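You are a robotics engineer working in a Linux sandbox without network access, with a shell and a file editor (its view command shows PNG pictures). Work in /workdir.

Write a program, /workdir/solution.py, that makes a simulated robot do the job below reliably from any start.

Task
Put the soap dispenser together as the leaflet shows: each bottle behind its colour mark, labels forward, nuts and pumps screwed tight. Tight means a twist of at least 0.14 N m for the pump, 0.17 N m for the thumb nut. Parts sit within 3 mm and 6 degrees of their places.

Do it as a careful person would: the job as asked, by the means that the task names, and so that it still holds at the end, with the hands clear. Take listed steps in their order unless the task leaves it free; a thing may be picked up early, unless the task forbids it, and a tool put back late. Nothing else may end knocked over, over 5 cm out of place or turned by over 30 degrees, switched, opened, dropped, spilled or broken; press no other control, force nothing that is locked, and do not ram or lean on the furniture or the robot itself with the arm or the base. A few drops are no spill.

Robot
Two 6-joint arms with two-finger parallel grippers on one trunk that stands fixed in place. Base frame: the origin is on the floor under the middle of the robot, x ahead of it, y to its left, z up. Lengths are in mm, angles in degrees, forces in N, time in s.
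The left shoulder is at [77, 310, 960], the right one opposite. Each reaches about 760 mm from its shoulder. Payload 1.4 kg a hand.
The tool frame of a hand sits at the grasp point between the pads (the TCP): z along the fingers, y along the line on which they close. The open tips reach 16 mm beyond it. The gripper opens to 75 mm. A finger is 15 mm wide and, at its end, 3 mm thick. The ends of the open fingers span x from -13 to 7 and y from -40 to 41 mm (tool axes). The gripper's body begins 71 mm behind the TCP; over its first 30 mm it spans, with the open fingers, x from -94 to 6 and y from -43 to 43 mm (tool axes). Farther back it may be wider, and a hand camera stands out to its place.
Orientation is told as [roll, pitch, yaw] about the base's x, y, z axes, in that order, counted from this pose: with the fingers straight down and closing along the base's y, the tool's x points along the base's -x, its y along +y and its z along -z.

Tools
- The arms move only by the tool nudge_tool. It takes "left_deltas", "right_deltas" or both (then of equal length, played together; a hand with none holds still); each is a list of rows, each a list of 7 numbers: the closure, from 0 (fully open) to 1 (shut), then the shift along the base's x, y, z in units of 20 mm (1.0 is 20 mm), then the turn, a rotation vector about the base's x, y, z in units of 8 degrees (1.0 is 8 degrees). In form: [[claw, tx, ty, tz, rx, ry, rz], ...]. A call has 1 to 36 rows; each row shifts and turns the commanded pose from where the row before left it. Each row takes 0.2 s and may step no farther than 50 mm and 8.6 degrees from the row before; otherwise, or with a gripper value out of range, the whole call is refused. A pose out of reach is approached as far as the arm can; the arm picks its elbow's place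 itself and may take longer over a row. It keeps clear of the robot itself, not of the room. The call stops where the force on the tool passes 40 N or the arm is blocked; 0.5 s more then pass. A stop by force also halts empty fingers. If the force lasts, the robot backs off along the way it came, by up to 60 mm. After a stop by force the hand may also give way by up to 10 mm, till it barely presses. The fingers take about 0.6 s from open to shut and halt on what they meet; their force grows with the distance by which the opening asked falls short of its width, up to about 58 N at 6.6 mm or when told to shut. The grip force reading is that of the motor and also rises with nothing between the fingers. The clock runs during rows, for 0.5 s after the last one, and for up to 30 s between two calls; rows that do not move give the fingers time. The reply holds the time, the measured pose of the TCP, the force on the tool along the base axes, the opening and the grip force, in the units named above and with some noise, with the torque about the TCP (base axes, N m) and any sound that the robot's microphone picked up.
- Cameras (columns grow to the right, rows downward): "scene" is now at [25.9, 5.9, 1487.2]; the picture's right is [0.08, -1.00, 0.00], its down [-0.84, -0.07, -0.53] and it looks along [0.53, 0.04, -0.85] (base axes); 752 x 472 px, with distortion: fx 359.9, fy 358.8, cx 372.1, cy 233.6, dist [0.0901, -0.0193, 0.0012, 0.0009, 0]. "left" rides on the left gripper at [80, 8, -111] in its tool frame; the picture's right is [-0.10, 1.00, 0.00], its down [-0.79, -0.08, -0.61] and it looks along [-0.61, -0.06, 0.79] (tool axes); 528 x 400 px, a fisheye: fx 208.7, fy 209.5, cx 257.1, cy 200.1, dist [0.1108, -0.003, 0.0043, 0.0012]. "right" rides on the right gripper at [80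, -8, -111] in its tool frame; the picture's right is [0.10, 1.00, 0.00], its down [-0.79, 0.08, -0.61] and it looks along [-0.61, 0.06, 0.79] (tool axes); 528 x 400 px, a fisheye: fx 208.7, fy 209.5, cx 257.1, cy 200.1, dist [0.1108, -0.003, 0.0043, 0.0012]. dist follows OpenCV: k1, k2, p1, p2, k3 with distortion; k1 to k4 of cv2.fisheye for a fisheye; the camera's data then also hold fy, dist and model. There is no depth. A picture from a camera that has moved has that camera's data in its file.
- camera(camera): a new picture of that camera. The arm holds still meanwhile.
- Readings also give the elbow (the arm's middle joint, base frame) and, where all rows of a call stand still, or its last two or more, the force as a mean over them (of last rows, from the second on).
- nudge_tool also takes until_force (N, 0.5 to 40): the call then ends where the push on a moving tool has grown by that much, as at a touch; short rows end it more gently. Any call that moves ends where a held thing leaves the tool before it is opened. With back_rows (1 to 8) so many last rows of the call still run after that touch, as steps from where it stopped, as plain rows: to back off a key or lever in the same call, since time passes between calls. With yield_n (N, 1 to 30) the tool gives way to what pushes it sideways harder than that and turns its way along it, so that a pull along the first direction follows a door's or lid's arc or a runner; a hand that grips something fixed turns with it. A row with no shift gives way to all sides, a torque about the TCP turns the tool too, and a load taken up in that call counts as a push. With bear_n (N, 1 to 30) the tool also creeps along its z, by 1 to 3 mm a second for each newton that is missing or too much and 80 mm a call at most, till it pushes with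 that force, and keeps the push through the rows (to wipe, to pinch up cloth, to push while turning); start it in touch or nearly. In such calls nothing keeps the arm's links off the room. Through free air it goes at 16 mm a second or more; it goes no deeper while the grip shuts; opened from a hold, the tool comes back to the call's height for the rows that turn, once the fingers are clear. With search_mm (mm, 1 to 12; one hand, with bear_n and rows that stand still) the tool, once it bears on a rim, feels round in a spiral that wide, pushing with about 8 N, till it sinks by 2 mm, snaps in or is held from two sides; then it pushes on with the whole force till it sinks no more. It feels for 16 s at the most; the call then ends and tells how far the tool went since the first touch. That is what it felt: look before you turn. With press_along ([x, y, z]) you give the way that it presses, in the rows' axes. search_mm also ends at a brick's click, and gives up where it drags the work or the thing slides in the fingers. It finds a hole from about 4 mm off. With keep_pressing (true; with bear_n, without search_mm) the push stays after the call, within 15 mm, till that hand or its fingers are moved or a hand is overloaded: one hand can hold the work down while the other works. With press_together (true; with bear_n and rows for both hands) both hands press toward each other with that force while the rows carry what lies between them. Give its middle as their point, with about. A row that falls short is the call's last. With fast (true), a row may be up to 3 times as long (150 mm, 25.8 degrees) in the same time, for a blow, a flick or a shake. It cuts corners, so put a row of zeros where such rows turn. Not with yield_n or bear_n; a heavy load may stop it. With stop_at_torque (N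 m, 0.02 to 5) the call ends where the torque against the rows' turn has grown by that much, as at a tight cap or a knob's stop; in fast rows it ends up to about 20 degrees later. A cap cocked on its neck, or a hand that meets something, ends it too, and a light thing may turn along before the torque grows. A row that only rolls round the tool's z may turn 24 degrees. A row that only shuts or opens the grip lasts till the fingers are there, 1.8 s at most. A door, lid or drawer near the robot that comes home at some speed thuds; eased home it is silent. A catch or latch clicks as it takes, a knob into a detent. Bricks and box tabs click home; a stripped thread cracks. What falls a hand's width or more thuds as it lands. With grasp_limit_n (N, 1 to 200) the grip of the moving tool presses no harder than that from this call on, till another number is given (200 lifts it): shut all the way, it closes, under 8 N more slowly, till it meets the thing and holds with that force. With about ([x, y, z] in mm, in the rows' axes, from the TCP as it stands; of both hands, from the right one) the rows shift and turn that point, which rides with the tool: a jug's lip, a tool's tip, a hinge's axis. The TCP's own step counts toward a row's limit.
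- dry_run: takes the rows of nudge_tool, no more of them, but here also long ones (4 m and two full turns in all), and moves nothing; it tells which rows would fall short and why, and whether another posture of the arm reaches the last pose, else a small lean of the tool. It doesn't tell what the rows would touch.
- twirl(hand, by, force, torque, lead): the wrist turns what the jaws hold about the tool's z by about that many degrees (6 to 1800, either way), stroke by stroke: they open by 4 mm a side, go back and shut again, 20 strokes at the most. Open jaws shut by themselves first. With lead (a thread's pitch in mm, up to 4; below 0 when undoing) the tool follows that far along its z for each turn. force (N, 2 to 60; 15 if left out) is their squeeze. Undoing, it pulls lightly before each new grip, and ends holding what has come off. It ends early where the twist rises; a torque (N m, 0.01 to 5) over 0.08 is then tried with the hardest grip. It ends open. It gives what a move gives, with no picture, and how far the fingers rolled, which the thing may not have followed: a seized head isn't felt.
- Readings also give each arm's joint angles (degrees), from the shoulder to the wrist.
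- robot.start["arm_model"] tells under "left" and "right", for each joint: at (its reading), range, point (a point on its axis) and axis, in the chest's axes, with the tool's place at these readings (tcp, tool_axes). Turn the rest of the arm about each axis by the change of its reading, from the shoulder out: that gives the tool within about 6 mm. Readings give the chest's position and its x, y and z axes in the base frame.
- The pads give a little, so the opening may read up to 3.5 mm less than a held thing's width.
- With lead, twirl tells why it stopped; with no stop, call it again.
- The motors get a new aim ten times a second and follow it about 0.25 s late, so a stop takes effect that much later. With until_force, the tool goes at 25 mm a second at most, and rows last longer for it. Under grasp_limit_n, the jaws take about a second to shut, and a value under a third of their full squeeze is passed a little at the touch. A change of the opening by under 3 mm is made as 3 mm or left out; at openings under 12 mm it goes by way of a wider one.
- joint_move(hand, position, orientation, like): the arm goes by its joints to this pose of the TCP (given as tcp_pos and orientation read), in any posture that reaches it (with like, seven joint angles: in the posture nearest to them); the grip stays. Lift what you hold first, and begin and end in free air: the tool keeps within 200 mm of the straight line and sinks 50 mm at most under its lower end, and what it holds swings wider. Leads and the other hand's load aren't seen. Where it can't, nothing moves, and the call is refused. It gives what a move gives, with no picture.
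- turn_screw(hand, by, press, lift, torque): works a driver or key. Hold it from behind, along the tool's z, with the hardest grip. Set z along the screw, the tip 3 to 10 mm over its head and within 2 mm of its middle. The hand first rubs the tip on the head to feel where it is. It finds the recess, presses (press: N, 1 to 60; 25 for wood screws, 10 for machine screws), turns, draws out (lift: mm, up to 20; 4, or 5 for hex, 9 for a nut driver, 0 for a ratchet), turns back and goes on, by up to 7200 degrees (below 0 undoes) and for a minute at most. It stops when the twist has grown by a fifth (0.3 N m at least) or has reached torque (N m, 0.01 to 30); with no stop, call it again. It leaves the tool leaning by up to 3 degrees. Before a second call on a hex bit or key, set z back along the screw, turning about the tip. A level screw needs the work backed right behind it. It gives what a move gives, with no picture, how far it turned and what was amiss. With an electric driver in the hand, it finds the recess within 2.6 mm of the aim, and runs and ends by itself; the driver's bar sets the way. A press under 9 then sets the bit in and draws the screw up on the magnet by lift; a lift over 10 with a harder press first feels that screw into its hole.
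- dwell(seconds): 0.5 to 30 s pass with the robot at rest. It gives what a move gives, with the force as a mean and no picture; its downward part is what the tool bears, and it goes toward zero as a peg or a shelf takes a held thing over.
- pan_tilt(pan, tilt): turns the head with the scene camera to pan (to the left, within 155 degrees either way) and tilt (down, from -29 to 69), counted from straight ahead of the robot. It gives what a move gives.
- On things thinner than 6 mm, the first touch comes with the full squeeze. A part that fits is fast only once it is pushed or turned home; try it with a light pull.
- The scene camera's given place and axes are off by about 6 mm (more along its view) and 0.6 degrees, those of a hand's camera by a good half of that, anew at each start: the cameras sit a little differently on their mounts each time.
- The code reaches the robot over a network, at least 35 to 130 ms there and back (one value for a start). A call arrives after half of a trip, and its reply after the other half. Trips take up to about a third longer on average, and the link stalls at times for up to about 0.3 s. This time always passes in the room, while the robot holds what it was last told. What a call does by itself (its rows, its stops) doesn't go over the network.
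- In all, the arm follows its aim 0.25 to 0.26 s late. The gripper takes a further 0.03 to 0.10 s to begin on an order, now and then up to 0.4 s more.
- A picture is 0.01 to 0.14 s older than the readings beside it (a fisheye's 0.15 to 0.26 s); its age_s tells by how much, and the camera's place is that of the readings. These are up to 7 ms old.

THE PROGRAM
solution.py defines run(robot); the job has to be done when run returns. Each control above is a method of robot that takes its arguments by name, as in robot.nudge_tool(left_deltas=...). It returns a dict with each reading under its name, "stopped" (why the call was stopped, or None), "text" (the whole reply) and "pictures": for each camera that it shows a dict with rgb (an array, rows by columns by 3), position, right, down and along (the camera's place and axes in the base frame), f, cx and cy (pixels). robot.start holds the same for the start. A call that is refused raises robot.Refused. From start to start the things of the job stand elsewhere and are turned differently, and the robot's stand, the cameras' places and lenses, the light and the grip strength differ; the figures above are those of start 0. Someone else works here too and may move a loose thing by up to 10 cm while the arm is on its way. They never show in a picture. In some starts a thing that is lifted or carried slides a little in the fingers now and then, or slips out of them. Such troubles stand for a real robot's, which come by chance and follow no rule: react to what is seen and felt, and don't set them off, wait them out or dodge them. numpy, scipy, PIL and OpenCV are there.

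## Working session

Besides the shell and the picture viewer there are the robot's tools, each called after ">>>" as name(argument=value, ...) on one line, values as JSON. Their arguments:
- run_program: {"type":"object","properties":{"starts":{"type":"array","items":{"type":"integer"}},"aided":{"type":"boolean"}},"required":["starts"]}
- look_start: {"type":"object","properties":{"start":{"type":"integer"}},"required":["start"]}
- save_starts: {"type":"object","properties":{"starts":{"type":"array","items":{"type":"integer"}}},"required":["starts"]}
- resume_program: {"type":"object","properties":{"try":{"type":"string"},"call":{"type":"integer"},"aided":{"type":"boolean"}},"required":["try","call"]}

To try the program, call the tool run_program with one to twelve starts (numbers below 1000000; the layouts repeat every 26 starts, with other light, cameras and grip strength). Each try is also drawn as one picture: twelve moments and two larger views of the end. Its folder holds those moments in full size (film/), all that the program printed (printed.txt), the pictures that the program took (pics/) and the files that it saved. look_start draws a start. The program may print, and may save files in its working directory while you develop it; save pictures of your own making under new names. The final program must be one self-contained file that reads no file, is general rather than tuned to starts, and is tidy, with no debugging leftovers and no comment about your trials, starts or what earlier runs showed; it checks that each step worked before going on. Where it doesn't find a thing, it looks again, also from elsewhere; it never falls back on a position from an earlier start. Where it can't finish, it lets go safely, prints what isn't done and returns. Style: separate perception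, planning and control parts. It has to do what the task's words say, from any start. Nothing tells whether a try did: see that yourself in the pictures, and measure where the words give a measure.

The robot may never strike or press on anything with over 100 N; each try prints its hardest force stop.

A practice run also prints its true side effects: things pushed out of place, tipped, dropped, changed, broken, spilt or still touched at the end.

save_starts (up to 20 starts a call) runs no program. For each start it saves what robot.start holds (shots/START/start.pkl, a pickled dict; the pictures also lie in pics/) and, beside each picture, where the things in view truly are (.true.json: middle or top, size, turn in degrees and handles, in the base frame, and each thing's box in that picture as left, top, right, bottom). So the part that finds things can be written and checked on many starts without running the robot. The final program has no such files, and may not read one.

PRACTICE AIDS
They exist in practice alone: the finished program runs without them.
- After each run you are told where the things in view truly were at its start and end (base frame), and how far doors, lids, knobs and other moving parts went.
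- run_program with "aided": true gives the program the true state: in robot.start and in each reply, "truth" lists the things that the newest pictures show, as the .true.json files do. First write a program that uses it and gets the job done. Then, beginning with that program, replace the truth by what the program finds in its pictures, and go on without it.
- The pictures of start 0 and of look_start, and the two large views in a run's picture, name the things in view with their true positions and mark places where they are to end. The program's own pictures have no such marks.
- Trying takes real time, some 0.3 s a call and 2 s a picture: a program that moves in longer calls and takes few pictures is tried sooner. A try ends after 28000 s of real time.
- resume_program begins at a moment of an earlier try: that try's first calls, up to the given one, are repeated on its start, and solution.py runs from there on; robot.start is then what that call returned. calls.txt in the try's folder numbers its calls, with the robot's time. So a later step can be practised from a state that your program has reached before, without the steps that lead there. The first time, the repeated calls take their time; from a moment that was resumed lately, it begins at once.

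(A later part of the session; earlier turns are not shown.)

```bash
cd /workdir; cat src/m1_geometry.py src/m2_shapes.py
```

```text
"""Put the soap dispenser together.

The file has four parts: geometry, perception, control and planning. Lengths are in mm, angles
in degrees, and a pose is a 4 x 4 matrix.

Perception matches outline models of the parts to the pictures. One Kalman filter holds the
parts' poses together with the errors of both arms and all three cameras, so every picture also
calibrates the robot. Control moves the soft arms with their joint friction allowed for. Planning
picks grasps and places within reach, goes through the leaflet's steps and checks each of them.
"""
import contextlib
import copy
from collections import namedtuple

import cv2
import numpy as np


class Trouble(Exception):
    """A step did not work out."""


# ==================================================================================================
# Geometry
# ==================================================================================================

AXES = np.eye(3)
DEGREE = np.pi / 180


def rotation(vector):
    return cv2.Rodrigues(np.asarray(vector, float) * DEGREE)[0]


def turn_vector(R):
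    return cv2.Rodrigues(np.ascontiguousarray(R[:3, :3]))[0].ravel() / DEGREE


def frame(R=AXES, t=(0, 0, 0)):
    T = np.eye(4)
    T[:3, :3], T[:3, 3] = R, t
    return T


def moved(x=0.0, y=0.0, z=0.0):
    return frame(t=(x, y, z))


def turned(x=0.0, y=0.0, z=0.0):
    return frame(rotation((x, y, z)))


def upright(x, y, z, yaw=0.0):
    return frame(rotation((0, 0, yaw)), (x, y, z))


def inverse(T):
    return frame(T[:3, :3].T, -T[:3, :3].T @ T[:3, 3])


def carry(T, points):
    return np.asarray(points, float) @ T[:3, :3].T + T[:3, 3]


def blend(A, B, share):
    """The pose that lies this share of the way from A to B."""
    R = rotation(share * turn_vector(B[:3, :3] @ A[:3, :3].T)) @ A[:3, :3]
    return frame(R, A[:3, 3] + share * (B[:3, 3] - A[:3, 3]))


def about(point, T):
    """A turn made about a point instead of the origin."""
    return moved(*point) @ T @ inverse(moved(*point))


def heading(T):
    return np.arctan2(T[1, 0], T[0, 0]) / DEGREE


def lean(T):
    """The angle between a pose's z axis and the vertical."""
    return np.arccos(min(1.0, abs(T[2, 2]))) / DEGREE


def wrap(angle, period=360.0):
    return (angle + period / 2) % period - period / 2


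def length(v):
    return np.linalg.norm(v, axis=-1)


def grid(*axes):
    return np.stack(np.meshgrid(*axes, indexing="ij"), -1).reshape(-1, len(axes)).astype(float)


def eased(count):
    """Shares of a move, one for each row, that start and end gently."""
    t = np.arange(1, count + 1) / count
    return 0.4 * t + 0.6 * t * t * (3 - 2 * t)


# The six joints are: swing, shoulder, elbow, wrist pitch, wrist roll and spin.
SIDE = {"left": 1.0, "right": -1.0}
LOWEST = np.array([-140.0, -88, 30, -88, -88, -118])
HIGHEST = np.array([140.0, 118, 172, 88, 88, 118])
LINKS = (((0, 0, 0), 2, 0), ((20, 0, 0), 1, 0), ((0, 0, 264), 1, -90),
         ((245, 0, 60), 1, -90), ((0, 0, -74), 0, 0), ((0, 0, 0), 2, 0))
MASSES = ((1, 1.4, (0, 0, 130)), (2, 1.0, (120, 0, 50)), (3, 0.45, (0, 0, -55)), (5, 1.0, (-5, 0, -65)))
DOWN = frame(np.diag([-1.0, 1.0, -1.0]))
TOOL = moved(-44, 0, -166.3) @ DOWN


def shoulder(hand):
    return np.array([60.0, 300 * SIDE[hand], 960.0])


def bearing(hand, point):
    """The direction in which a point lies from a shoulder."""
    x, y = np.subtract(point[:2], shoulder(hand)[:2])
    return np.arctan2(y, x) / DEGREE


def nearest_hand(point):
    return "left" if point[1] > 0 else "right"


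def link_frames(hand, joints):
    frames = [moved(*shoulder(hand))]
    for (offset, axis, zero), angle in zip(LINKS, joints):
        frames.append(frames[-1] @ frame(rotation(AXES[axis] * (angle + zero)), offset))
    return frames[1:]


def tool_at(hand, joints):
    return link_frames(hand, joints)[-1] @ TOOL


def joints_at(hand, pose):
    """The joint angles for a tool pose. Out of reach, the elbow's angle falls below its range."""
    wrist = moved(*-shoulder(hand)) @ pose @ inverse(TOOL)
    swing = np.arctan2(wrist[1, 3], wrist[0, 3]) / DEGREE
    B = turned(z=-swing) @ wrist
    pitch, roll, spin = np.array([np.arctan2(B[0, 2], B[2, 2]), np.arcsin(np.clip(-B[1, 2], -1, 1)),
                                  np.arctan2(B[1, 0], B[1, 1])]) / DEGREE
    x, _, z = B[:3, 3] - (20, 0, 0) + rotation((0, pitch, 0)) @ (0, 0, 74)
    upper, fore = 264.0, np.hypot(245, 60)
    bend = np.arccos(np.clip((x * x + z * z - upper ** 2 - fore ** 2) / (2 * upper * fore), -1, 1))
    lift = (np.arctan2(x, z) - np.arctan2(fore * np.sin(bend), upper + fore * np.cos(bend))) / DEGREE
    elbow = (bend + np.arctan2(60, 245)) / DEGREE
    return np.array([swing, lift, elbow, pitch - lift - elbow + 180, roll, spin])


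def joint_axes(frames):
    """A point on each joint's axis, and its direction."""
    return (np.array([T[:3, 3] for T in frames]),
            np.array([T[:3, link[1]] for T, link in zip(frames, LINKS)]))


def weight_torques(frames):
    """The torque (N m) that the arm's own weight puts on each joint."""
    points, axes = joint_axes(frames)
    torques = np.zeros(6)
    for link, mass, middle in MASSES:
        lever = carry(frames[link], middle) - points
        torques[:link + 1] += (mass * 9.81e-3 * (lever[:, 0] * axes[:, 1] - lever[:, 1] * axes[:, 0]))[:link + 1]
    return torques


def joint_room(joints):
    """How far the joint nearest to an end of its range is from that end."""
    return min((joints - LOWEST).min(), (HIGHEST - joints).min())


def orientation(tool):
    """A tool's roll, pitch and yaw as the robot tells them."""
    R = tool @ DOWN
    return np.array([np.arctan2(R[2, 1], R[2, 2]) / DEGREE, -np.arcsin(R[2, 0]) / DEGREE, heading(R)])


def read_pose(reply, hand):
    roll, pitch, yaw = reply[hand + "_orientation"]
    return moved(*reply[hand + "_tcp_pos"]) @ turned(z=yaw) @ turned(y=pitch) @ turned(x=roll) @ DOWN


# ==================================================================================================
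# Perception: what the parts look like
# ==================================================================================================

TABLE = 740.0                               # height of the table top
BOARD = (110.0, 160.0, 9.0)                 # half sizes and thickness of the two boards
BASE = (120.0, 62.0, 12.0)                  # the same of the holder's base; its front is its -y side
ROW, PITCH, POST = 22.0, 56.0, 108.0        # y of the row of pockets, their spacing, x of the posts
POCKET, WALL_TOP = 25.3, 39.2               # half width and height of a pocket
POST_TOP, STUD_TOP = 103.0, 116.5
PAN_Y, RIM = -33.0, (81.2, 21.3, 16.0)      # middle, inner half sizes and top of the drip pan's rim
BOTTLE_HALF, SHOULDER, NECK, BOTTLE_TOP = 23.8, 89.8, 10.8, 114.4
PLATE = (118.9, 21.0, 4.0)
NUT, NUT_TOP = 12.2, 15.2
PAN = (79.7, 19.6, 17.0)
COLLAR, COLLAR_TOP, PUMP_TOP, TUBE = 14.8, 20.7, 44.6, 60.0   # counted from the collar's lower rim
RAILS, RACK_TOP = 21.0, 81.0                # heights over the table at which plate and pumps wait

FINGER_LINES = (((7.6, 1.35, 15.8), (8.0, 6.6, -14.5), (8.05, 23.5, -55.2), (7.3, 24.2, -61.6),
                 (-42.8, 1.3, -27.0), (-6.35, -0.7, 13.3)),
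                ((7.5, 2.2, 15.3), (8.15, 7.1, -14.5), (7.5, 22.8, -50.9), (4.5, 25.0, -66.5),
                 (-43.7, 1.7, -28.0), (-3.7, -0.5, 15.1)))


class Shape:
    """A part as sample points on its edges, and as solids that hide what lies behind them.

    An edge sample has a tangent, the normals of its two faces (zero for an edge that shows from
    every side), a rounding radius, a weight, and a weight for when it shows as a mere crease.
    The patches are points that show the part's paint. A turn by the period leaves its outline alike.
    """

    def __init__(self, spacing, paint=None, patches=None, period=360.0):
        self.spacing, self.paint, self.patches, self.period = spacing, paint, patches, period
        self.boxes, self.cylinders = [], []
        self.rows = np.zeros((0, 15))

    def _add(self, points, *columns):
        one = np.ones((len(points), 1))
        self.rows = np.vstack([self.rows, np.hstack([points] + [one * c for c in columns])])

    def _shares(self, span, least=1):
        count = max(least, round(span / self.spacing))
        return (np.arange(count)[:, None] + 0.5) / count

    def line(self, a, b, weight=1.0, faces=np.zeros((2, 3)), radius=0.0, crease=1.0, trim=1.5):
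        a, b, trim = np.array(a, float), np.array(b, float), trim + radius
        tangent, span = (b - a) / length(b - a), length(b - a) - 2 * trim
        self._add(a + tangent * (trim + span * self._shares(span)), tangent, *faces, radius, weight, crease)

    def rectangle(self, x0, x1, y0, y1, z, weight=1.0, up=0, **style):
        corners = [(x0, y0, z), (x1, y0, z), (x1, y1, z), (x0, y1, z), (x0, y0, z)]
        for a, b, side in zip(corners, corners[1:], (-AXES[1], AXES[0], AXES[1], -AXES[0])):
            self.line(a, b, weight, (side * abs(up), AXES[2] * up), **style)

    def circle(self, x, y, size, z, weight=1.0, up=0, radius=0.0, crease=1.0):
        angles = 2 * np.pi * self._shares(4 * np.pi * size, 10)
        out = np.hstack([np.cos(angles), np.sin(angles), 0 * angles])
        self._add(size * out + (x, y, z), np.cross(AXES[2], out), out * abs(up), AXES[2] * up,
                  radius, weight, crease)

    def box(self, x0, x1, y0, y1, z0, z1):
        self.boxes.append(np.array([(x0, y0, z0), (x1, y1, z1)]))

    def block(self, x0, x1, y0, y1, z0, z1, foot=1.0, **style):
        self.box(x0, x1, y0, y1, z0, z1)
        self.rectangle(x0, x1, y0, y1, z1, 1.0, 1, **style)
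        self.rectangle(x0, x1, y0, y1, z0, foot, -1, **style)
        if z1 - z0 > 20:
            for x, side_x in ((x0, -AXES[0]), (x1, AXES[0])):
                for y, side_y in ((y0, -AXES[1]), (y1, AXES[1])):
                    self.line((x, y, z0), (x, y, z1), 1.0, (side_x, side_y), **style)

    def cylinder(self, x, y, size, z0, z1, weight=1.0):
        self.cylinders.append((x, y, size, z0, z1))
        points = (x, y, z0 + 1) + AXES[2] * (z1 - z0 - 2) * self._shares(2 * (z1 - z0 - 2))
        for sense in (-1, 1):
            self._add(points, sense * AXES[2], np.zeros(6), -size, weight, 1.0)

    def edges(self, eye):
        """The points, tangents and weights of the edges that show from this place."""
        points, tangents, A, B = (self.rows[:, i:i + 3] for i in (0, 3, 6, 9))
        radius, weight, crease = self.rows[:, 12:].T
        cores = points - radius[:, None] * (A + B)
        sight = eye - cores
        out = np.cross(tangents, sight)
        distance = length(out) + 1e-9
        out *= (np.where((out * (A + B)).sum(1) < 0, -1, 1) / distance)[:, None]
        inward = np.cross(out, tangents)
        inward *= np.sign((inward * sight).sum(1))[:, None]
        near = np.minimum(abs(radius) / distance, 0.9)[:, None]
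        out = out * np.sqrt(1 - near ** 2) + near * inward
        a, b = (A * sight).sum(1) > 0, (B * sight).sum(1) > 0
        seen = cores + abs(radius)[:, None] * np.where((a & b)[:, None], (A + B) * 0.707, out)
        weight = weight * np.where(A.any(1), np.where(a & b, crease, a | b), distance > 1.3 * abs(radius))
        keep = (weight > 0) & ~self.hides(eye, np.where((radius < 0)[:, None], seen, points))
        return seen[keep], tangents[keep], weight[keep]

    def hides(self, eye, points, grow=-0.15):
        """Which of the sight lines from the eye to these points pass through the part."""
        rays = points - eye
        rays = np.where(abs(rays) < 1e-9, 1e-9, rays)
        hidden = np.zeros(len(points), bool)
        for low, high in self.boxes:
            a, b = (low - grow - eye) / rays, (high + grow - eye) / rays
            enter, leave = np.minimum(a, b).max(1), np.maximum(a, b).min(1)
            hidden |= (enter < leave) & (leave > 0) & (enter < 1)
        flat = (rays[:, :2] ** 2).sum(1)
        for x, y, size, z0, z1 in self.cylinders:
            off = eye[:2] - (x, y)
            along = rays[:, :2] @ off
            root = np.sqrt(np.maximum(along ** 2 - flat * (off @ off - (size + grow) ** 2), 0))
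            a, b = (z0 - grow - eye[2]) / rays[:, 2], (z1 + grow - eye[2]) / rays[:, 2]
            enter = np.maximum((-along - root) / flat, np.minimum(a, b))
            leave = np.minimum((root - along) / flat, np.maximum(a, b))
            hidden |= (enter < leave) & (leave > 0) & (enter < 1)
        return hidden

    def gap(self, points):
        """How far these points lie outside the part (negative: inside)."""
        gaps = [np.full(len(points), np.inf)]
        beyond = [np.maximum(low - points, points - high) for low, high in self.boxes]
        beyond += [np.c_[length(points[:, :2] - (x, y)) - size, np.maximum(z0 - points[:, 2], points[:, 2] - z1)]
                   for x, y, size, z0, z1 in self.cylinders]
        gaps += [length(np.maximum(d, 0)) + np.minimum(d.max(1), 0) for d in beyond]
        return np.min(gaps, 0)


def holder_shape():
    shape = Shape(4, "grey", grid(np.linspace(-100, 100, 4), [-48, -20, 54], [BASE[2]]))
    floor, x, y = 10.7, 84.65, 28.7
    shape.block(-118.55, 118.55, -60.4, 60.4, 0, floor, foot=0.5, crease=0.7)
    shape.rectangle(-x, x, ROW - y, ROW + y, WALL_TOP, 0.5)
    shape.rectangle(-RIM[0], RIM[0], PAN_Y - RIM[1], PAN_Y + RIM[1], RIM[2] - 1, 0.3)
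    for middle in (-PITCH, 0, PITCH):
        shape.rectangle(middle - POCKET, middle + POCKET, ROW - POCKET, ROW + POCKET, WALL_TOP)
    for side in (-1, 1):
        shape.box(-x, x, *sorted((ROW + side * POCKET, ROW + side * y)), floor, WALL_TOP)
        shape.box(-x, x, *sorted(PAN_Y + side * (RIM[1] + np.array([0, 3]))), floor, RIM[2] - 1)
        shape.box(*sorted((side * RIM[0], side * x)), PAN_Y - RIM[1], PAN_Y + RIM[1], floor, RIM[2] - 1)
        for wall in ((POCKET, PITCH - POCKET), (PITCH + POCKET, x)):
            shape.box(*sorted(side * np.array(wall)), ROW - y, ROW + y, floor, WALL_TOP)
        for corner in (ROW - y, ROW + y):
            shape.line((side * x, corner, floor), (side * x, corner, WALL_TOP), 0.5)
        for size, z0, z1 in ((5.9, floor, POST_TOP), (2.65, POST_TOP, STUD_TOP)):
            shape.cylinder(side * POST, ROW, size, z0, z1, 0.5)
            shape.circle(side * POST, ROW, size, z1)
        shape.circle(side * POST, ROW, 5.9, floor)
    return shape


def bottle_shape(paint):
    shape, half = Shape(3, paint, grid([-15, 15], [-15, 15], [SHOULDER - 8, SHOULDER]), 90), BOTTLE_HALF
    shape.block(-half, half, -half, half, 0.55, SHOULDER, radius=4.2, crease=0.25)
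    shape.cylinder(0, 0, NECK, SHOULDER, BOTTLE_TOP)
    shape.circle(0, 0, NECK, BOTTLE_TOP, 0.7, 1, crease=0.6)
    shape.circle(0, 0, 7.8, BOTTLE_TOP)
    shape.circle(0, 0, NECK, SHOULDER, 0.4)
    return shape


def plate_shape():
    shape, (x, y, z) = Shape(3, "grey", grid([-88, -28, 28, 88], [-10, 10], [PLATE[2]]), 180), PLATE
    shape.box(-x, x, -y, y, 0, z)
    shape.rectangle(-x, x, -y, y, z)
    for middle, size in ((-POST, 3.5), (-PITCH, 12.3), (0, 12.3), (PITCH, 12.3), (POST, 3.5)):
        shape.circle(middle, 0, size, z)
    return shape


def nut_shape():
    shape = Shape(2.5, "brass", grid([-5, 5], [-5, 5], [NUT_TOP - 2]), 1)
    shape.cylinder(0, 0, NUT, 3.9, NUT_TOP)
    shape.circle(0, 0, NUT, NUT_TOP)
    shape.circle(0, 0, NUT, 3.9, 0.5)
    shape.circle(0, 0, 3.0, NUT_TOP)
    shape.cylinder(0, 0, 7.0, 0, 3.9, 0.5)
    shape.circle(0, 0, 7.0, 0, 0.5, -1)
    return shape


def pan_shape():
    shape, (x, y, z) = Shape(3, "black", grid(np.linspace(-68, 68, 5), [-9, 9], [PAN[2] - 4]), 180), PAN
    shape.block(-x, x, -y, y, 2.2, z, crease=0.2, trim=5)
    return shape


def pump_shape():
    """The nozzle points along -y."""
    shape = Shape(2.5, "black", grid([-6, 6], [-6, 6], [6, 12]))
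    shape.cylinder(0, 0, 2.4, -TUBE, 0, 0.5)
    shape.cylinder(0, 0, COLLAR, 0, COLLAR_TOP)
    shape.circle(0, 0, COLLAR, 0, 1.0, -1)
    shape.circle(0, 0, COLLAR, COLLAR_TOP, 1.0, 1, radius=1.0, crease=0.3)
    shape.cylinder(0, 0, 5.0, COLLAR_TOP, 34.7)
    shape.cylinder(0, 0, 9.8, 34.7, PUMP_TOP)
    shape.circle(0, 0, 9.8, 34.7, 1.0, -1, radius=1.0, crease=0.3)
    shape.circle(0, 0, 9.8, PUMP_TOP, 1.0, 1, radius=1.0, crease=0.5)
    shape.block(-3.05, 3.05, -25.5, -8.8, 37, 44, radius=0.8, crease=0.3)
    return shape


def board_shape(rack=False):
    patches = grid([-85, 0, 85], [-135, -45, 45, 135], [BOARD[2]])
    shape, (x, y, z) = Shape(8, "grey", patches, 360 if rack else 180), BOARD
    shape.block(-x, x, -y, y, 0, z, foot=0.5, radius=2.5, crease=0.5)
    if rack:
        shape.block(-99.8, 99.8, 94.5, 134.5, 75.8, RACK_TOP, foot=0.5)
        shape.box(-99.8, -95, 94.5, 134.5, z, 75.8)
        shape.box(95, 99.8, 94.5, 134.5, z, 75.8)
    return shape


MARKS = {"orange bottle": -PITCH, "green bottle": PITCH, "white bottle": 0.0}     # x of each colour mark
NUTS, PUMPS = ("first nut", "second nut"), ("first pump", "second pump", "third pump")
THINGS = {                # the shape of each thing and the heights at which it may stand (None: on the ground)
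    "holder": (holder_shape(), (TABLE,)),
    "pump board": (board_shape(rack=True), (TABLE,)),
    "bottle board": (board_shape(), (TABLE,)),
    "plate": (plate_shape(), (TABLE + RAILS, None)),
    "pan": (pan_shape(), (None,)),
    **{name: (pump_shape(), (TABLE + RACK_TOP,)) for name in PUMPS},
    **{name: (bottle_shape(name.split()[0]), (None,)) for name in MARKS},
    **{name: (nut_shape(), (None,)) for name in NUTS}}


def finger_corners(hand, opening):
    """Both fingers' outlines as the hand's camera sees them, in the tool frame."""
    return [(np.array(corners) + (0, opening / 2, 0)) * (1, side * SIDE[hand], 1)
            for corners, side in zip(FINGER_LINES, (-1, 1))]


def finger_shape(hand, opening):
    shape = Shape(2.5)
    for corners in finger_corners(hand, opening):
        for i in (0, 1, 2, 4) if opening > 25 else (0, 1, 2):
            shape.line(corners[i], corners[i + 1], trim=1.0)
    return shape
```

```bash
cd /workdir; cat src/m3_vision.py src/m4_world.py
```

```text
# ==================================================================================================
# Perception: pictures
# ==================================================================================================

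GAMMA = 2.2
CLEAR_EDGE = 0.035        # the contrast at which an edge counts by half
PAINTS = {                # ranges of log brightness against the picture's median, log red / green, log blue / green
    "orange": ((-9, 0.6, -9), (9, 9, -1.0)), "green": ((-9, -9, -9), (9, -0.4, -0.5)),
    "white": ((-0.6, -0.2, -0.55), (9, 0.35, 0.1)), "grey": ((-1.2, -0.3, -0.32), (9, 0.28, 0.2)),
    "brass": ((-1.5, -0.15, -9), (9, 0.95, -0.6)), "black": ((-99, -9, -9), (-0.8, 9, 9))}
Outline = namedtuple("Outline", "points pixels normals weights share")


def picture_pose(picture):
    u, _, v = np.linalg.svd(np.array([picture["right"], picture["down"], picture["along"]], float).T)
    return frame(u @ v, picture["position"])


class View:
    """One picture with its lens, its edges and the pose that its camera is believed to have."""

    def __init__(self, picture, camera):
        self.camera, self.pose = camera, picture_pose(picture)
        self.focal = np.array([picture["f"], picture["fy"]])
        self.centre = np.array([picture["cx"], picture["cy"]])
        self.lens, self.fisheye = [float(k) for k in picture["dist"]], picture["model"] == "fisheye"
        self.light = cv2.GaussianBlur((picture["rgb"].astype(np.float32) / 255) ** GAMMA, (0, 0), 0.6)
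        self.valid = np.zeros(self.light.shape[:2], np.uint8)
        self.valid[3:-3, 3:-3] = 1
        if self.fisheye:
            rows, columns = np.indices(self.valid.shape)
            self.valid[np.hypot(columns - self.centre[0], rows - self.centre[1]) > 1.25 * self.focal[0]] = 0
        self.free = self.valid.copy()
        red, green, blue = cv2.split(self.light)
        grey = (red + green + blue) / 3
        self.middle = np.median(grey[self.valid > 0])
        self.gain = 1 / GAMMA / self.middle / (cv2.GaussianBlur(grey, (0, 0), 1) / self.middle + 0.08) ** 0.77
        channels = np.dstack([grey, 1.2 * (red - blue), 1.6 * green - 0.8 * (red + blue)])
        self.slopes = [cv2.Sobel(channels, cv2.CV_32F, *way, ksize=3) / 8 for way in ((1, 0), (0, 1))]
        red, green, blue = cv2.split(self.light + 0.01 * self.middle)
        self.tones = np.log(np.dstack([grey / self.middle + 0.01, red / green, blue / green]))
        self._edge_maps = {}

    def cover(self, fingers):
        """Blind the view where the gripper is; the fingers' corners are given in the base frame."""
        hand = np.zeros_like(self.free)
        for corners in fingers:
            corners = np.insert(corners, 4, 1.6 * corners[4] - 0.6 * corners[5], 0)
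            shares = np.linspace(0, 1, 4)[None, :, None]
            rim = corners[:, None] * (1 - shares) + np.roll(corners, -1, 0)[:, None] * shares
            cv2.fillPoly(hand, [np.rint(self.project(rim.reshape(-1, 3))).astype(np.int32)], 1)
        hand[int(min(self.project(corners[3])[1] for corners in fingers)) - 2:] = 1
        self.free = self.valid & (1 - cv2.dilate(hand, np.ones((7, 7), np.uint8)))

    def through_lens(self, points):
        """Pixels of points in the camera's own frame."""
        x, y, z = points[..., 0], points[..., 1], points[..., 2]
        k = self.lens
        if self.fisheye:
            off = np.sqrt(x * x + y * y) + 1e-9
            angle = np.arctan2(off, z)
            s = angle * angle
            scale = angle * (1 + s * (k[0] + s * (k[1] + s * (k[2] + s * k[3])))) / off
            x, y = x * scale, y * scale
        else:
            x, y = x / np.maximum(z, 1e-3), y / np.maximum(z, 1e-3)
            s = np.minimum(x * x + y * y, 4)
            scale = 1 + s * (k[0] + s * (k[1] + s * k[4]))
            x, y = (x * scale + 2 * k[2] * x * y + k[3] * (s + 2 * x * x),
                    y * scale + 2 * k[3] * x * y + k[2] * (s + 2 * y * y))
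        return np.stack([x, y], -1) * self.focal + self.centre

    def project(self, points):
        return self.through_lens((points - self.pose[:3, 3]) @ self.pose[:3, :3])

    def pixel_size(self, point):
        return length(point - self.pose[:3, 3]) / self.focal[0]

    def index(self, pixels):
        rows, columns = self.valid.shape
        return (np.clip(pixels[..., 1] + 0.5, 0, rows - 1).astype(int),
                np.clip(pixels[..., 0] + 0.5, 0, columns - 1).astype(int))

    @staticmethod
    def sample(image, pixels, order=cv2.INTER_LINEAR):
        return cv2.remap(image, pixels.astype(np.float32), None, order)

    def paint_share(self, paint, points):
        """The share of these points (the last but one index) that show a paint; unseen ones count by half."""
        at, (low, high) = self.index(self.project(points)), PAINTS[paint]
        return np.where(self.free[at], ((self.tones[at] > low) & (self.tones[at] < high)).all(-1), 0.5).mean(-1)

    def unhidden(self, points, others):
        shown = np.ones(len(points), bool)
        for shape, pose in others:
            into = inverse(pose)
            shown &= ~shape.hides(carry(into, self.pose[:3, 3]), carry(into, points))
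        return shown

    def outline(self, shape, pose, others=(), region=None):
        """A part's visible edge samples (points in its own frame), with the share of it in sight."""
        local, tangents, weights = shape.edges(carry(inverse(pose), self.pose[:3, 3]))
        points = carry(pose, local)
        pixels = self.project(points)
        along = (self.project(points + 0.1 * tangents @ pose[:3, :3].T) - pixels) / 0.1
        stretch = length(along) + 1e-12
        keep = stretch * self.pixel_size(points) > 0.25
        weights = weights * np.minimum(1, stretch * shape.spacing / 2.5)
        whole = weights[keep].sum() + 1e-9
        keep &= (self.free if region is None else region)[self.index(pixels)] > 0
        keep &= (points - self.pose[:3, 3]) @ self.pose[:3, 2] > 0
        keep[keep] = self.unhidden(points[keep], others)
        normals = along[:, ::-1] * (-1, 1) / stretch[:, None]
        return Outline(local[keep], pixels[keep], normals[keep], weights[keep], weights[keep].sum() / whole)

    def edges_near(self, outline, reach, region):
        """For each sample, the offsets and strengths of the four best edges across it."""
        steps = np.arange(-reach - 1, reach + 1.01, 0.5)
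        normals = outline.normals[:, None]
        tangents = normals[..., ::-1] * (1, -1)
        pixels = outline.pixels[:, None] + steps[:, None] * normals
        gx, gy = (sum(self.sample(slope, pixels + aside * tangents, cv2.INTER_CUBIC) for aside in (-1, 0, 1)) / 3
                  for slope in self.slopes)
        across = length(gx * normals[..., :1] + gy * normals[..., 1:])
        along = length(gx * tangents[..., :1] + gy * tangents[..., 1:])[:, 1:-1]
        before, here, after, pixels = across[:, :-2], across[:, 1:-1], across[:, 2:], pixels[:, 1:-1]
        peak = (here > before) & (here >= after) & (region[self.index(pixels)] > 0)
        offsets = steps[1:-1] + peak * 0.25 * (before - after) / np.minimum(before - 2 * here + after, -1e-9)
        contrast = np.maximum(here - 1.2 * along, 0) * self.sample(self.gain, pixels)
        strengths = peak * contrast ** 2 / (contrast ** 2 + CLEAR_EDGE ** 2)
        best = np.argsort(-strengths, 1)[:, :4]
        return np.take_along_axis(offsets, best, 1), np.take_along_axis(strengths, best, 1)

    def edge_maps(self, spread):
        """For twelve directions, how much an edge within so many pixels stands out from the clutter."""
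        if spread not in self._edge_maps:
            maps, (gx, gy) = [], self.slopes
            disc = cv2.getStructuringElement(cv2.MORPH_ELLIPSE, (2 * spread + 1,) * 2)
            for angle in np.arange(12) * np.pi / 12:
                c, s = np.float32(np.cos(angle)), np.float32(np.sin(angle))
                contrast = np.maximum(length(gx * c + gy * s) - 2 * length(gy * c - gx * s), 0) * self.gain
                strength = contrast ** 2 / (contrast ** 2 + CLEAR_EDGE ** 2) * self.free
                strength = cv2.GaussianBlur(cv2.dilate(strength, disc), (0, 0), 0.5 + 0.4 * spread)
                maps.append((strength - 0.6 * cv2.blur(strength, (6 * spread + 9,) * 2)) * self.free)
            self._edge_maps[spread] = np.array(maps)
        return self._edge_maps[spread]

    def edge_score(self, pixels, normals, weights, spread):
        """How well each of many placings (the first index of pixels) of an outline meets edges."""
        directions = np.rint(np.arctan2(normals[:, 1], normals[:, 0]) / np.pi * 12).astype(int) % 12
        return self.edge_maps(spread)[(directions, *self.index(pixels))] @ weights / weights.sum()

    def pixel_slopes(self, points, normals):
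        """Pixels moved along each normal for a millimetre along each base axis."""
        ahead, behind = (self.project(points[:, None] + step * AXES) for step in (0.05, -0.05))
        return ((ahead - behind) * normals[:, None]).sum(2) / 0.1

    def aimed(self, points, normals, weights, span):
        """The camera pose, within so many degrees of the believed one, that best puts points on edges."""
        local = carry(inverse(self.pose), points)
        ahead = local.mean(0) / length(local.mean(0))
        right = np.cross(AXES[1], ahead) / length(np.cross(AXES[1], ahead))
        steps = np.arange(-np.ceil(span / 0.7), span / 0.7 + 1) * 0.7
        swings = np.array([rotation(a * right + b * np.cross(ahead, right)) for a in steps for b in steps])
        trials = []
        for closer in (-12, 0, 12) if span > 4 else (0,):
            for roll in (-5, -2.5, 0, 2.5, 5) if span > 4 else (0,):
                turns = swings @ rotation(roll * ahead)
                scores = self.edge_score(self.through_lens((local - closer * ahead) @ turns), normals, weights, 2)
                trials.append((scores.max(), frame(turns[scores.argmax()], closer * ahead)))
        return self.pose @ max(trials, key=lambda trial: trial[0])[1]


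# ==================================================================================================
# Perception: where everything is
# ==================================================================================================

# Means and spreads of an arm's errors. Five rows go by joint: offset, sag per N m, backlash, scale
# error per 50 degrees, and a rest that changes with posture. The last is the pose of its mounting.
ARM_MEANS = np.array([[0, 0, 0, 0, 0, 0], [0, 0.1, -0.05, 0.3, 0.5, -1.0],
                      [-0.16, -0.07, -0.04, -0.07, -0.15, -0.21], [0, -0.3, 0, 0, 0, -0.07],
                      [0, 0, 0, 0, 0, 0], [0, -1.5, -1.5, 0, -1.0, 0]])
ARM_SPREADS = np.array([[1.0, 1.2, 1.5, 2.0, 2.0, 2.0], [0, 0.15, 0.25, 0.6, 1.2, 0.6],
                        [0.04, 0.04, 0.04, 0.04, 0.04, 0.05], [0.15, 0.5, 0.3, 0.5, 0.6, 0.1],
                        [0.07, 0.07, 0.09, 0.12, 0.14, 0.14], [9, 3, 3, 0.25, 0.3, 0.3]])
MID_POSTURE = np.array([0, 15, 100, 55, 0, 0])
HAND_CAMERA_SPREAD = (3.5, 2.5, 3.5, 0.35, 0.35, 0.35)
SCENE_CAMERA_SPREAD = (6, 6, 10, 0.6, 0.6, 0.6)
DOUBTFUL = 0.3            # an outline that meets edges less than this is left out of a fit

Node = namedtuple("Node", "parent home slots")
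Match = namedtuple("Match", "quality share weakest")


def spread_on_plane(shift, yaw):
    return np.array([shift, shift, 0, 0, 0, yaw], float)


def turn_columns(points, axes):
    """The twists (about the base origin) of one degree round each of these axes."""
    return np.vstack([np.cross(points, axes).T * DEGREE, axes.T])


def offset_frame(home, offset):
    return frame(rotation(offset[3:]) @ home[:3, :3], home[:3, 3] + offset[:3])


class World:
    """A tree of frames whose errors share one Kalman filter.

    The roots are the base (None) and the two tools ("left", "right"). A part hangs on the base,
    on the holder once it is fitted, or on a tool while it is held.
    """

    def __init__(self, start):
        self.state, self.covariance = np.zeros(0), np.zeros((0, 0))
        self.nodes, self.shapes = {}, {}
        self.arm_slots, self.joints, self.play, self.openings = {}, {}, {}, {}
        for hand in SIDE:
            self.arm_slots[hand] = self._allot(36)
            self._reset(self.arm_slots[hand], ARM_MEANS.ravel(), ARM_SPREADS.ravel())
            tool = read_pose(start, hand)
            self.joints[hand], self.play[hand] = joints_at(hand, tool), np.zeros(6)
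            self.openings[hand] = start[hand + "_gripper_width"]
            mount = inverse(tool) @ picture_pose(start["pictures"][hand])
            self.put(hand + " camera", mount, HAND_CAMERA_SPREAD, hand)
            self.put(hand + " fingers", frame(), np.zeros(6), hand)

    def copy(self):
        other = copy.copy(self)
        other.__dict__ = {name: value.copy() for name, value in self.__dict__.items()}
        return other

    def _allot(self, count):
        self.state, self.covariance = np.pad(self.state, (0, count)), np.pad(self.covariance, (0, count))
        return np.arange(len(self.state) - count, len(self.state))

    def _reset(self, slots, values, spreads):
        self.state[slots] = values
        self.covariance[slots] = self.covariance[:, slots] = 0
        self.covariance[slots, slots] = np.square(spreads)

    # ---- frames

    def put(self, name, pose, spread, parent=None, shape=None):
        """Believe anew that a thing has this pose in its parent's frame."""
        slots = self.nodes[name].slots if name in self.nodes else self._allot(6)
        self.nodes[name] = Node(parent, pose, slots)
        self._reset(slots, 0, spread)
        if shape is not None:
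            self.shapes[name] = shape

    def loosen(self, name, spread):
        self.displace(name, 0, np.diag(spread))

    def displace(self, name, offset, doubts):
        """Believe that a thing has moved by this offset, give or take any mix of these further offsets."""
        slots = self.nodes[name].slots
        self.state[slots] += offset
        self.covariance[np.ix_(slots, slots)] += doubts.T @ doubts

    def forget(self, name):
        self.shapes.pop(name, None)

    def parent(self, name):
        return self.nodes[name].parent

    def held(self, hand):
        return next((name for name in self.shapes if self.parent(name) == hand), None)

    def pose(self, name, within=None):
        if within is not None:
            return inverse(self.pose(within)) @ self.pose(name)
        if name is None:
            return frame()
        if name in SIDE:
            return self.true_links(name, self.joints[name], self.play[name])[-1] @ TOOL
        node = self.nodes[name]
        return self.pose(node.parent) @ offset_frame(node.home, self.state[node.slots])

    def jacobian(self, name):
        """The twist of a frame, about the base origin, for a unit of each state."""
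        if name is None:
            return np.zeros((6, len(self.state)))
        if name in SIDE:
            J, slots = self.jacobian(None), self.arm_slots[name]
            joints, play = self.joints[name], self.play[name]
            columns = turn_columns(*joint_axes(self.true_links(name, joints, play)))
            J[:, slots[:30]] = np.hstack([columns * row for row in self._factors(name, joints, play)])
            J[:, slots[30:]] = np.hstack([np.eye(6, 3), turn_columns(shoulder(name), AXES)])
            return J
        node = self.nodes[name]
        J, axes = self.jacobian(node.parent), self.pose(node.parent)[:3, :3]
        J[:3, node.slots[:3]] = axes
        J[:, node.slots[3:]] = turn_columns(self.pose(name)[:3, 3], axes.T)
        return J

    def relative_jacobian(self, name, other, point):
        J = self.jacobian(name) - self.jacobian(other)
        J[:3] += np.cross(J[3:].T, point).T * DEGREE
        return J

    def doubt(self, name, other):
        """Standard deviations of one frame's pose against another's, along and about the base axes."""
        J = self.relative_jacobian(name, other, self.pose(name)[:3, 3])
        return np.sqrt(np.maximum(np.diag(J @ self.covariance @ J.T), 0))

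    # ---- arms

    @staticmethod
    def _factors(hand, joints, play):
        return np.array([np.ones(6), weight_torques(link_frames(hand, joints)), play,
                         (joints - MID_POSTURE) / 50, np.ones(6)])

    def _joint_errors(self, hand, joints, play):
        return (self.state[self.arm_slots[hand][:30]].reshape(5, 6) * self._factors(hand, joints, play)).sum(0)

    def _mounting(self, hand):
        home = moved(*shoulder(hand))
        return offset_frame(home, self.state[self.arm_slots[hand][30:]]) @ inverse(home)

    def true_links(self, hand, joints, play):
        mounting = self._mounting(hand)
        return [mounting @ T for T in link_frames(hand, joints + self._joint_errors(hand, joints, play))]

    def motor_joints(self, hand, pose, play=np.zeros(6)):
        """The joint readings at which the tool truly has this pose."""
        joints = true = joints_at(hand, inverse(self._mounting(hand)) @ pose)
        for _ in range(3):
            joints = true - self._joint_errors(hand, joints, play)
        return joints

    def arm_moved(self, hand, joints, play, opening):
        travel = length(joints - self.joints[hand]) + 2 * length(play - self.play[hand])
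        kept, slots = np.exp(-travel / 40), self.arm_slots[hand][24:30]
        self.state[slots] *= kept
        self.covariance[slots] *= kept
        self.covariance[:, slots] *= kept
        self.covariance[slots, slots] += (1 - kept ** 2) * ARM_SPREADS[4] ** 2
        self.joints[hand], self.play[hand], self.openings[hand] = joints, play, opening

    # ---- pictures

    def doubt_camera(self, camera):
        """Allow for a camera aiming somewhat off where it is believed to."""
        hand = self.parent(camera)
        slots = self.arm_slots[hand][24:30] if hand else self.nodes[camera].slots[3:]
        self.covariance[slots, slots] += 0.5 ** 2

    def view(self, picture, camera):
        view = View(picture, camera + " camera")
        if camera not in SIDE and (view.camera not in self.nodes
                                   or abs(self.nodes[view.camera].home - view.pose)[:3, :3].max() > 0.01):
            self.put(view.camera, view.pose, SCENE_CAMERA_SPREAD)
        view.pose = self.pose(view.camera)
        if camera in SIDE:
            self._fit(view, {camera + " fingers": finger_shape(camera, self.openings[camera])}, region=view.valid)
            view.cover([carry(self.pose(camera), corners) for corners in finger_corners(camera, self.openings[camera])])
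        return view

    def solids(self, *without):
        return [(shape, self.pose(name)) for name, shape in self.shapes.items() if name not in without]

    def observe(self, view, without=()):
        """Learn from a picture. Returns how well each thing in it matched, and how much of it showed."""
        view.pose = self.pose(view.camera)
        shapes = {name: shape for name, shape in self.shapes.items()
                  if name not in without and view.outline(shape, self.pose(name)).weights.sum() > 4}
        return self._fit(view, shapes, guess=self._first_guess(view, shapes))

    def adjust(self, view, name):
        """Fit one thing, which is nearly where it is believed to be."""
        return self._fit(view, {name: self.shapes[name]}).get(name, Match(0.0, 0.0, 0.0))

    def _first_guess(self, view, shapes):
        """Where the camera's aim is too uncertain for a local fit, search for it."""
        names = [name for name in shapes if self.parent(name) not in SIDE]
        if not names:
            return None
        span = min(self.doubt(name, view.camera)[:3].max() / view.pixel_size(self.pose(name)[:3, 3])
                   for name in names) / view.focal[0] / DEGREE * 3
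        outlines = [view.outline(shapes[name], self.pose(name), self.solids(name)) for name in names]
        points = np.vstack([carry(self.pose(name), o.points) for name, o in zip(names, outlines)])
        if span < 1.2 or len(points) < 40:
            return None
        some = slice(None, None, 1 + len(points) // 400)
        aimed = view.aimed(points[some], np.vstack([o.normals for o in outlines])[some],
                           np.concatenate([o.weights for o in outlines])[some], min(span, 9))
        change, middle = view.pose @ inverse(aimed), points.mean(0)
        J = np.mean([self.relative_jacobian(name, view.camera, middle) for name in names], 0)
        spread = J @ self.covariance @ J.T + np.diag([1, 1, 1, 1.5, 1.5, 1.5]) ** 2
        twist = np.r_[carry(change, middle) - middle, turn_vector(change)]
        return self.state + self.covariance @ J.T @ np.linalg.solve(spread, twist)

    def _fit(self, view, shapes, guess=None, region=None):
        """An iterated Kalman update on the outlines' distances from edges, from coarse to fine."""
        region = view.free if region is None else region
        prior, covariance, matches = self.state, self.covariance, {}
        self.state = prior if guess is None else guess
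        for blur in (4, 2.5, 1.5, 1, 0.7):
            view.pose = self.pose(view.camera)
            outlines = {name: view.outline(shape, self.pose(name), self.solids(name) if name in self.shapes else (),
                                           region) for name, shape in shapes.items()}
            outlines = {name: o for name, o in outlines.items() if len(o.points) > 5}
            edges = {name: view.edges_near(o, int(np.ceil(2.5 * blur)), region) for name, o in outlines.items()}
            for _ in range(3 if outlines else 0):
                view.pose = self.pose(view.camera)
                size = 6 * len(outlines)
                J, information, pull = np.zeros((size, len(prior))), np.zeros((size, size)), np.zeros(size)
                for i, (name, outline) in enumerate(outlines.items()):
                    at, pose = slice(6 * i, 6 * i + 6), self.pose(name)
                    J[at] = self.relative_jacobian(name, view.camera, pose[:3, 3])
                    information[at, at], pull[at], matches[name] = edge_evidence(view, pose, outline, *edges[name], blur)
                gain = self.covariance @ J.T @ np.linalg.inv(np.eye(size) + information @ J @ self.covariance @ J.T)
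                self.state = prior + gain @ (pull + information @ J @ (self.state - prior))
                covariance = self.covariance - gain @ information @ J @ self.covariance
        self.covariance = (covariance + covariance.T) / 2
        view.pose = self.pose(view.camera)
        return matches


def edge_evidence(view, pose, outline, offsets, strengths, blur):
    """What the edges near an outline say of a part's twist: information, pull, and the match's quality."""
    points = carry(pose, outline.points)
    offsets = offsets - ((view.project(points) - outline.pixels) * outline.normals).sum(1)[:, None]
    votes = strengths * np.exp(-0.5 * (offsets / blur) ** 2)
    total = votes.sum(1)
    weights = outline.weights * total / (total + 0.15)
    quality = weights.sum() / outline.weights.sum()
    met, whole = (outline.normals.T * w @ outline.normals + 0.01 * np.eye(2) for w in (weights, outline.weights))
    match = Match(quality, outline.share, np.linalg.eigvals(np.linalg.solve(whole, met)).real.min())
    weights = weights / (1 + blur ** 2) * (quality > DOUBTFUL)
    slopes = view.pixel_slopes(points, outline.normals)
    rows = np.hstack([slopes, np.cross(points - pose[:3, 3], slopes) * DEGREE])
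    information = rows.T @ (rows * weights[:, None])
    pull = 1.3 * rows.T @ (weights * (votes * offsets).sum(1) / (total + 1e-9))
    # The model's own errors do not average out over the samples: they set a floor, most of all in depth.
    middle = points.mean(0)
    sight, size = middle - view.pose[:3, 3], length(points - middle).mean() + 2
    floor = 0.2 * view.pixel_size(middle)
    noise = np.diag([floor] * 3 + [floor / size / DEGREE] * 3) ** 2
    noise[:3, :3] += np.outer(sight, sight) * (0.8 * floor / size) ** 2
    damping = np.linalg.inv(np.eye(6) + information @ noise)
    return damping @ information, damping @ pull, match
```

```bash
cd /workdir; cat src/m5_finder.py
```

```text
# ==================================================================================================
# Perception: finding things and reading labels
# ==================================================================================================

FOUND = 0.5               # the least rating at which a thing counts as found
GONE, CONFIRMED = 0.32, 0.47      # the likeness below which a thing has gone, and above which it is surely there
WORK_AREA = ((180, -460), (660, 680))
LABEL_LINES = grid(np.linspace(-13, 13, 14), [-BOTTLE_HALF], [51.0, 57.7, 64.5])   # above, on and below the bold text
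Sighting = namedtuple("Sighting", "rating pose")


def scan(view, shape, poses, shifts, spread=2, painted=True):
    """Try an outline at each pose with each shift. Returns each pose's best sighting, the best first."""
    sightings, everywhere = [], np.ones_like(view.free)
    for pose in poses:
        tried, paint = shifts, 0
        if painted:
            paint = view.paint_share(shape.paint, carry(pose, shape.patches) + shifts[:, None])
            tried, paint = shifts[paint > 0.55], paint[paint > 0.55]
        outline = view.outline(shape, pose, region=everywhere) if len(tried) else None
        if outline and len(outline.points) > 5:
            some = slice(None, None, 1 + len(outline.points) // 130)
            pixels = view.project(carry(pose, outline.points[some]) + tried[:, None])
            scores = view.edge_score(pixels, outline.normals[some], outline.weights[some], spread) + 0.2 * paint
            sightings.append(Sighting(scores.max(), moved(*tried[scores.argmax()]) @ pose))
    return sorted(sightings, key=lambda sighting: -sighting.rating)


def alike(shape, a, b, shift, turn):
    return length(a[:3, 3] - b[:3, 3]) < shift and abs(wrap(heading(a) - heading(b), shape.period)) < turn


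def ground(world, point):
    """The height of the board or the table under a point."""
    for name in world.shapes:
        if name.endswith("board") and (abs(carry(inverse(world.pose(name)), point)[:2]) - BOARD[:2]).max() < 8:
            return TABLE + BOARD[2]
    return TABLE


def upright_sightings(world, view, shape, area, height):
    """Search an area (its two corners) for an upright thing. Without a height, it stands on the ground."""
    low, high = np.array(area, float)
    step, size = 3 * view.pixel_size(np.r_[(low + high) / 2, TABLE + 40]), length(shape.rows[:, :2]).max()
    counts = np.ceil((high - low) / min(14 * step, 2 * size)).astype(int)
    half = (high - low) / counts / 2
    tiles = grid(*(np.linspace(a + h, b - h, count) for a, b, h, count in zip(low, high, half, counts)))
    shifts = grid(*(np.linspace(-h, h, 2 + int(2 * h / step)) for h in half), [0])
    yaw_step = min(15.0, 1.7 * step / size / DEGREE)
    yaws = np.linspace(0, shape.period, int(np.ceil(shape.period / yaw_step)), endpoint=False)
    poses = [upright(x, y, height or ground(world, (x, y, TABLE)), yaw) for x, y in tiles for yaw in yaws]
    sightings = scan(view, shape, poses, shifts)
    if height:
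        return sightings
    return [Sighting(rating, grounded(world, view, pose)) for rating, pose in sightings[:200]]


def grounded(world, view, pose):
    """A pose slid along its line of sight to the height of the ground."""
    ray = pose[:3, 3] - view.pose[:3, 3]
    return moved(*ray * (ground(world, pose[:3, 3]) - pose[2, 3]) / ray[2]) @ pose


def is_vacant(world, name, pose):
    """Whether no other thing of some height is known to stand where this pose would put a thing."""
    if name.endswith("board"):
        others = [other for other in world.shapes if other.endswith("board") and other != name]
        return all(length(world.pose(other)[:2, 3] - pose[:2, 3]) > 2 * BOARD[0] for other in others)
    patches = carry(pose, world.shapes[name].patches)
    return all(shape.gap(carry(inverse(other), patches)).mean() > 2 for shape, other in world.solids(name))


def find(world, view, name, shape, area, heights, refuted):
    """Look for a thing in an area of a picture, and believe the best sighting. Returns whether there was one.

    The first height is the likeliest. Poses at which a closer look did not show it come last.
    """
    view.pose = world.pose(view.camera)
    searched = world.copy()
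    searched.shapes[name] = shape
    poses = []
    for rank, height in enumerate(heights):
        distinct = []
        for _, pose in upright_sightings(world, view, shape, area, height):
            if not any(alike(shape, pose, other, 14, 25) for other in distinct) and is_vacant(searched, name, pose):
                distinct.append(pose)
                if len(distinct) == 6:
                    break
        poses += [(0.8 ** rank, pose) for pose in distinct]
    best = Sighting(0.0, None)
    for odds, pose in poses:
        trial = world.copy()
        trial.put(name, pose, spread_on_plane(8, 6 if shape.period > 1 else 0), None, shape)
        quality, share, _ = trial.adjust(view, name)
        paint = view.paint_share(shape.paint, carry(trial.pose(name), shape.patches))
        rating = quality * min(1.0, 0.4 + share) * min(1.0, 0.3 + paint)
        if rating > FOUND:
            rating *= odds * 0.5 ** any(alike(shape, trial.pose(name), other, 12, 15) for other in refuted)
            best = max(best, Sighting(rating, trial.pose(name)), key=lambda sighting: sighting.rating)
    if best.pose is not None:
        world.put(name, best.pose, spread_on_plane(10, 6 if shape.period > 1 else 0), None, shape)
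        world.adjust(view, name)
    view.pose = world.pose(view.camera)
    return best.pose is not None


def likeness(world, view, name, match):
    """How much a picture looks like a thing where that is believed to be, by its outline and its paint."""
    shape = world.shapes[name]
    paint = view.paint_share(shape.paint, carry(world.pose(name), shape.patches))
    return (match.quality + match.weakest) / 2 + 0.1 * (paint - 0.5)


def follow_slide(world, view, name):
    """Allow for a held part having slid down or swung between the pads, if that fits clearly better."""
    hand, shape = world.parent(name), world.shapes[name]
    down = -world.pose(hand)[2, :3] * (1, 0, 1)
    lever = world.pose(name, hand)[:3, 3] - (0, 0, 9)
    ways = np.array([[*down / max(length(down), 0.1), 0, 0, 0], [*np.cross(AXES[1], lever) * DEGREE, *AXES[1]]])

    def supposing(amounts, spread):
        trial = world.copy()
        trial.displace(name, np.dot(amounts, ways), spread * ways)
        return trial

    def glance(amounts):
        outline = view.outline(shape, supposing(amounts, 0).pose(name))
        return view.edge_score(outline.pixels, outline.normals, outline.weights, 1) if len(outline.points) else 0

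    def rating(amounts, spread):
        trial = supposing(amounts, spread)
        match = trial.adjust(view, name)
        rated = likeness(trial, view, name, match) * match.share ** 0.3 - 0.002 * length(np.array(amounts))
        view.pose = world.pose(view.camera)
        return rated

    guesses = sorted(grid([0, 3, 6, 9, 12], np.arange(-12, 13, 4)), key=glance)[-4:]
    best, amounts = max((rating(amounts, 2.5), tuple(amounts)) for amounts in [(0, 0), *guesses])
    if best > rating((0, 0), 0.5) + 0.015:
        world.displace(name, np.dot(amounts, ways), 2.5 * ways)
    else:
        world.displace(name, 0, 0.5 * ways)


def label_pixels(view, side, others):
    """Where a bottle's side would show its text, and at how many pixels a millimetre (0 if it is hidden)."""
    points = carry(side, LABEL_LINES)
    pixels = view.project(points)
    if (carry(inverse(side), view.pose[:3, 3])[1] > -BOTTLE_HALF - 10 or not view.free[view.index(pixels)].all()
            or not view.unhidden(points, others).all()):
        return None, 0.0
    pixels = pixels.reshape(-1, 3, 2)
    along, across = pixels[-1, 1] - pixels[0, 1], pixels[7, 2] - pixels[7, 0]
    return pixels, abs(np.linalg.det([along, across])) / max(length(along), 12) / 13.5


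def label_evidence(world, view, name):
    """For each of a bottle's four sides, the log odds that this picture shows the label there."""
    evidence = np.zeros(4)
    for k in range(4):
        pixels, sharpness = label_pixels(view, world.pose(name) @ turned(z=90 * k), world.solids(name))
        if sharpness > 0.2:
            tones = view.sample(view.tones[..., 0], pixels)
            contrast = np.sort((tones[:, 0] + tones[:, 2]) / 2 - tones[:, 1])[3:-3].mean()
            evidence[k] = np.clip((contrast - min(0.25, 0.65 * (sharpness - 0.1))) / 0.03, -5, 5)
    return evidence


def label_odds(evidence):
    odds = np.exp(evidence - evidence.max())
    return odds / odds.sum()


class Watch:
    """Takes the pictures, and keeps the world and what is known of the labels up to date."""

    def __init__(self, robot, world):
        self.robot, self.world = robot, world
        self.labels = {name: np.zeros(4) for name in MARKS}
        self.refuted, self.suspects = {name: [] for name in THINGS}, set()
        self.blanks = {hand: world.copy().view(robot.start["pictures"][hand], hand) for hand in SIDE}

    def picture(self, camera):
        return self.world.view(self.robot.camera(camera=camera)["pictures"][camera], camera)

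    def imagine(self, hand, tool):
        """The view that a hand's camera would have from a tool pose."""
        view = copy.copy(self.blanks[hand])
        view.pose = tool @ self.world.pose(hand + " camera", hand)
        return view

    def learn(self, view):
        """Learn from a picture. Returns the things that it confirms, and those that have gone from their places."""
        world = self.world
        before = world.state.copy(), world.covariance.copy()
        matches = world.observe(view)
        standing = [match for name, match in matches.items() if world.parent(name) not in SIDE and match.share > 0.15]
        if standing and np.mean([match.quality for match in standing]) < 0.55:
            world.state, world.covariance = before
            world.doubt_camera(view.camera)
            matches = world.observe(view)
        likenesses = {name: likeness(world, view, name, match) for name, match in matches.items()}
        gone = [name for name in matches if matches[name].share > 0.3 and likenesses[name] < GONE]
        if gone:
            world.state, world.covariance = before
            world.observe(view, gone)
        confirmed = [name for name in matches if matches[name].share > 0.15 and likenesses[name] > CONFIRMED]
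        for name in MARKS.keys() & confirmed:
            weight = 0.5 if view.camera == "scene camera" else 1.0
            self.labels[name] = np.clip(self.labels[name] + weight * label_evidence(world, view, name), -8, 8)
        return confirmed, gone

    def see(self, hand, *expected):
        """Look with a hand's camera. The expected things must not have gone. Returns the things confirmed."""
        view, held = self.picture(hand), self.world.held(hand)
        if held:
            follow_slide(self.world, view, held)
        confirmed, gone = self.learn(view)
        for name in expected:
            if name in gone:
                if self.world.parent(name) is None:
                    self.suspects.add(name)
                    self.refuted[name].append(self.world.pose(name))
                raise Trouble(f"the {name} is not where it was")
        return confirmed

    def search(self, view, name, area=WORK_AREA):
        """Find a thing anew."""
        world, (shape, heights) = self.world, THINGS[name]
        if not find(world, view, name, shape, area, heights, self.refuted[name]):
            return False
        if name in MARKS:
            self.labels[name] = np.zeros(4)
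        if name in PUMPS and "pump board" in world.shapes:
            pose = upright(*world.pose(name)[:3, 3], heading(world.pose("pump board")))
            world.put(name, pose, spread_on_plane(6, 3))
            world.adjust(view, name)
        return True

    def survey(self):
        """Check everything with the head camera, and search for the things that are not where they were."""
        world, view = self.world, self.picture("scene")
        gone = self.suspects.union(self.learn(view)[1])
        for name in gone:
            if world.parent(name) not in gone:
                world.forget(name)
        self.suspects.clear()
        for name in THINGS:
            if name not in world.shapes:
                self.search(view, name)
        self.learn(view)
```

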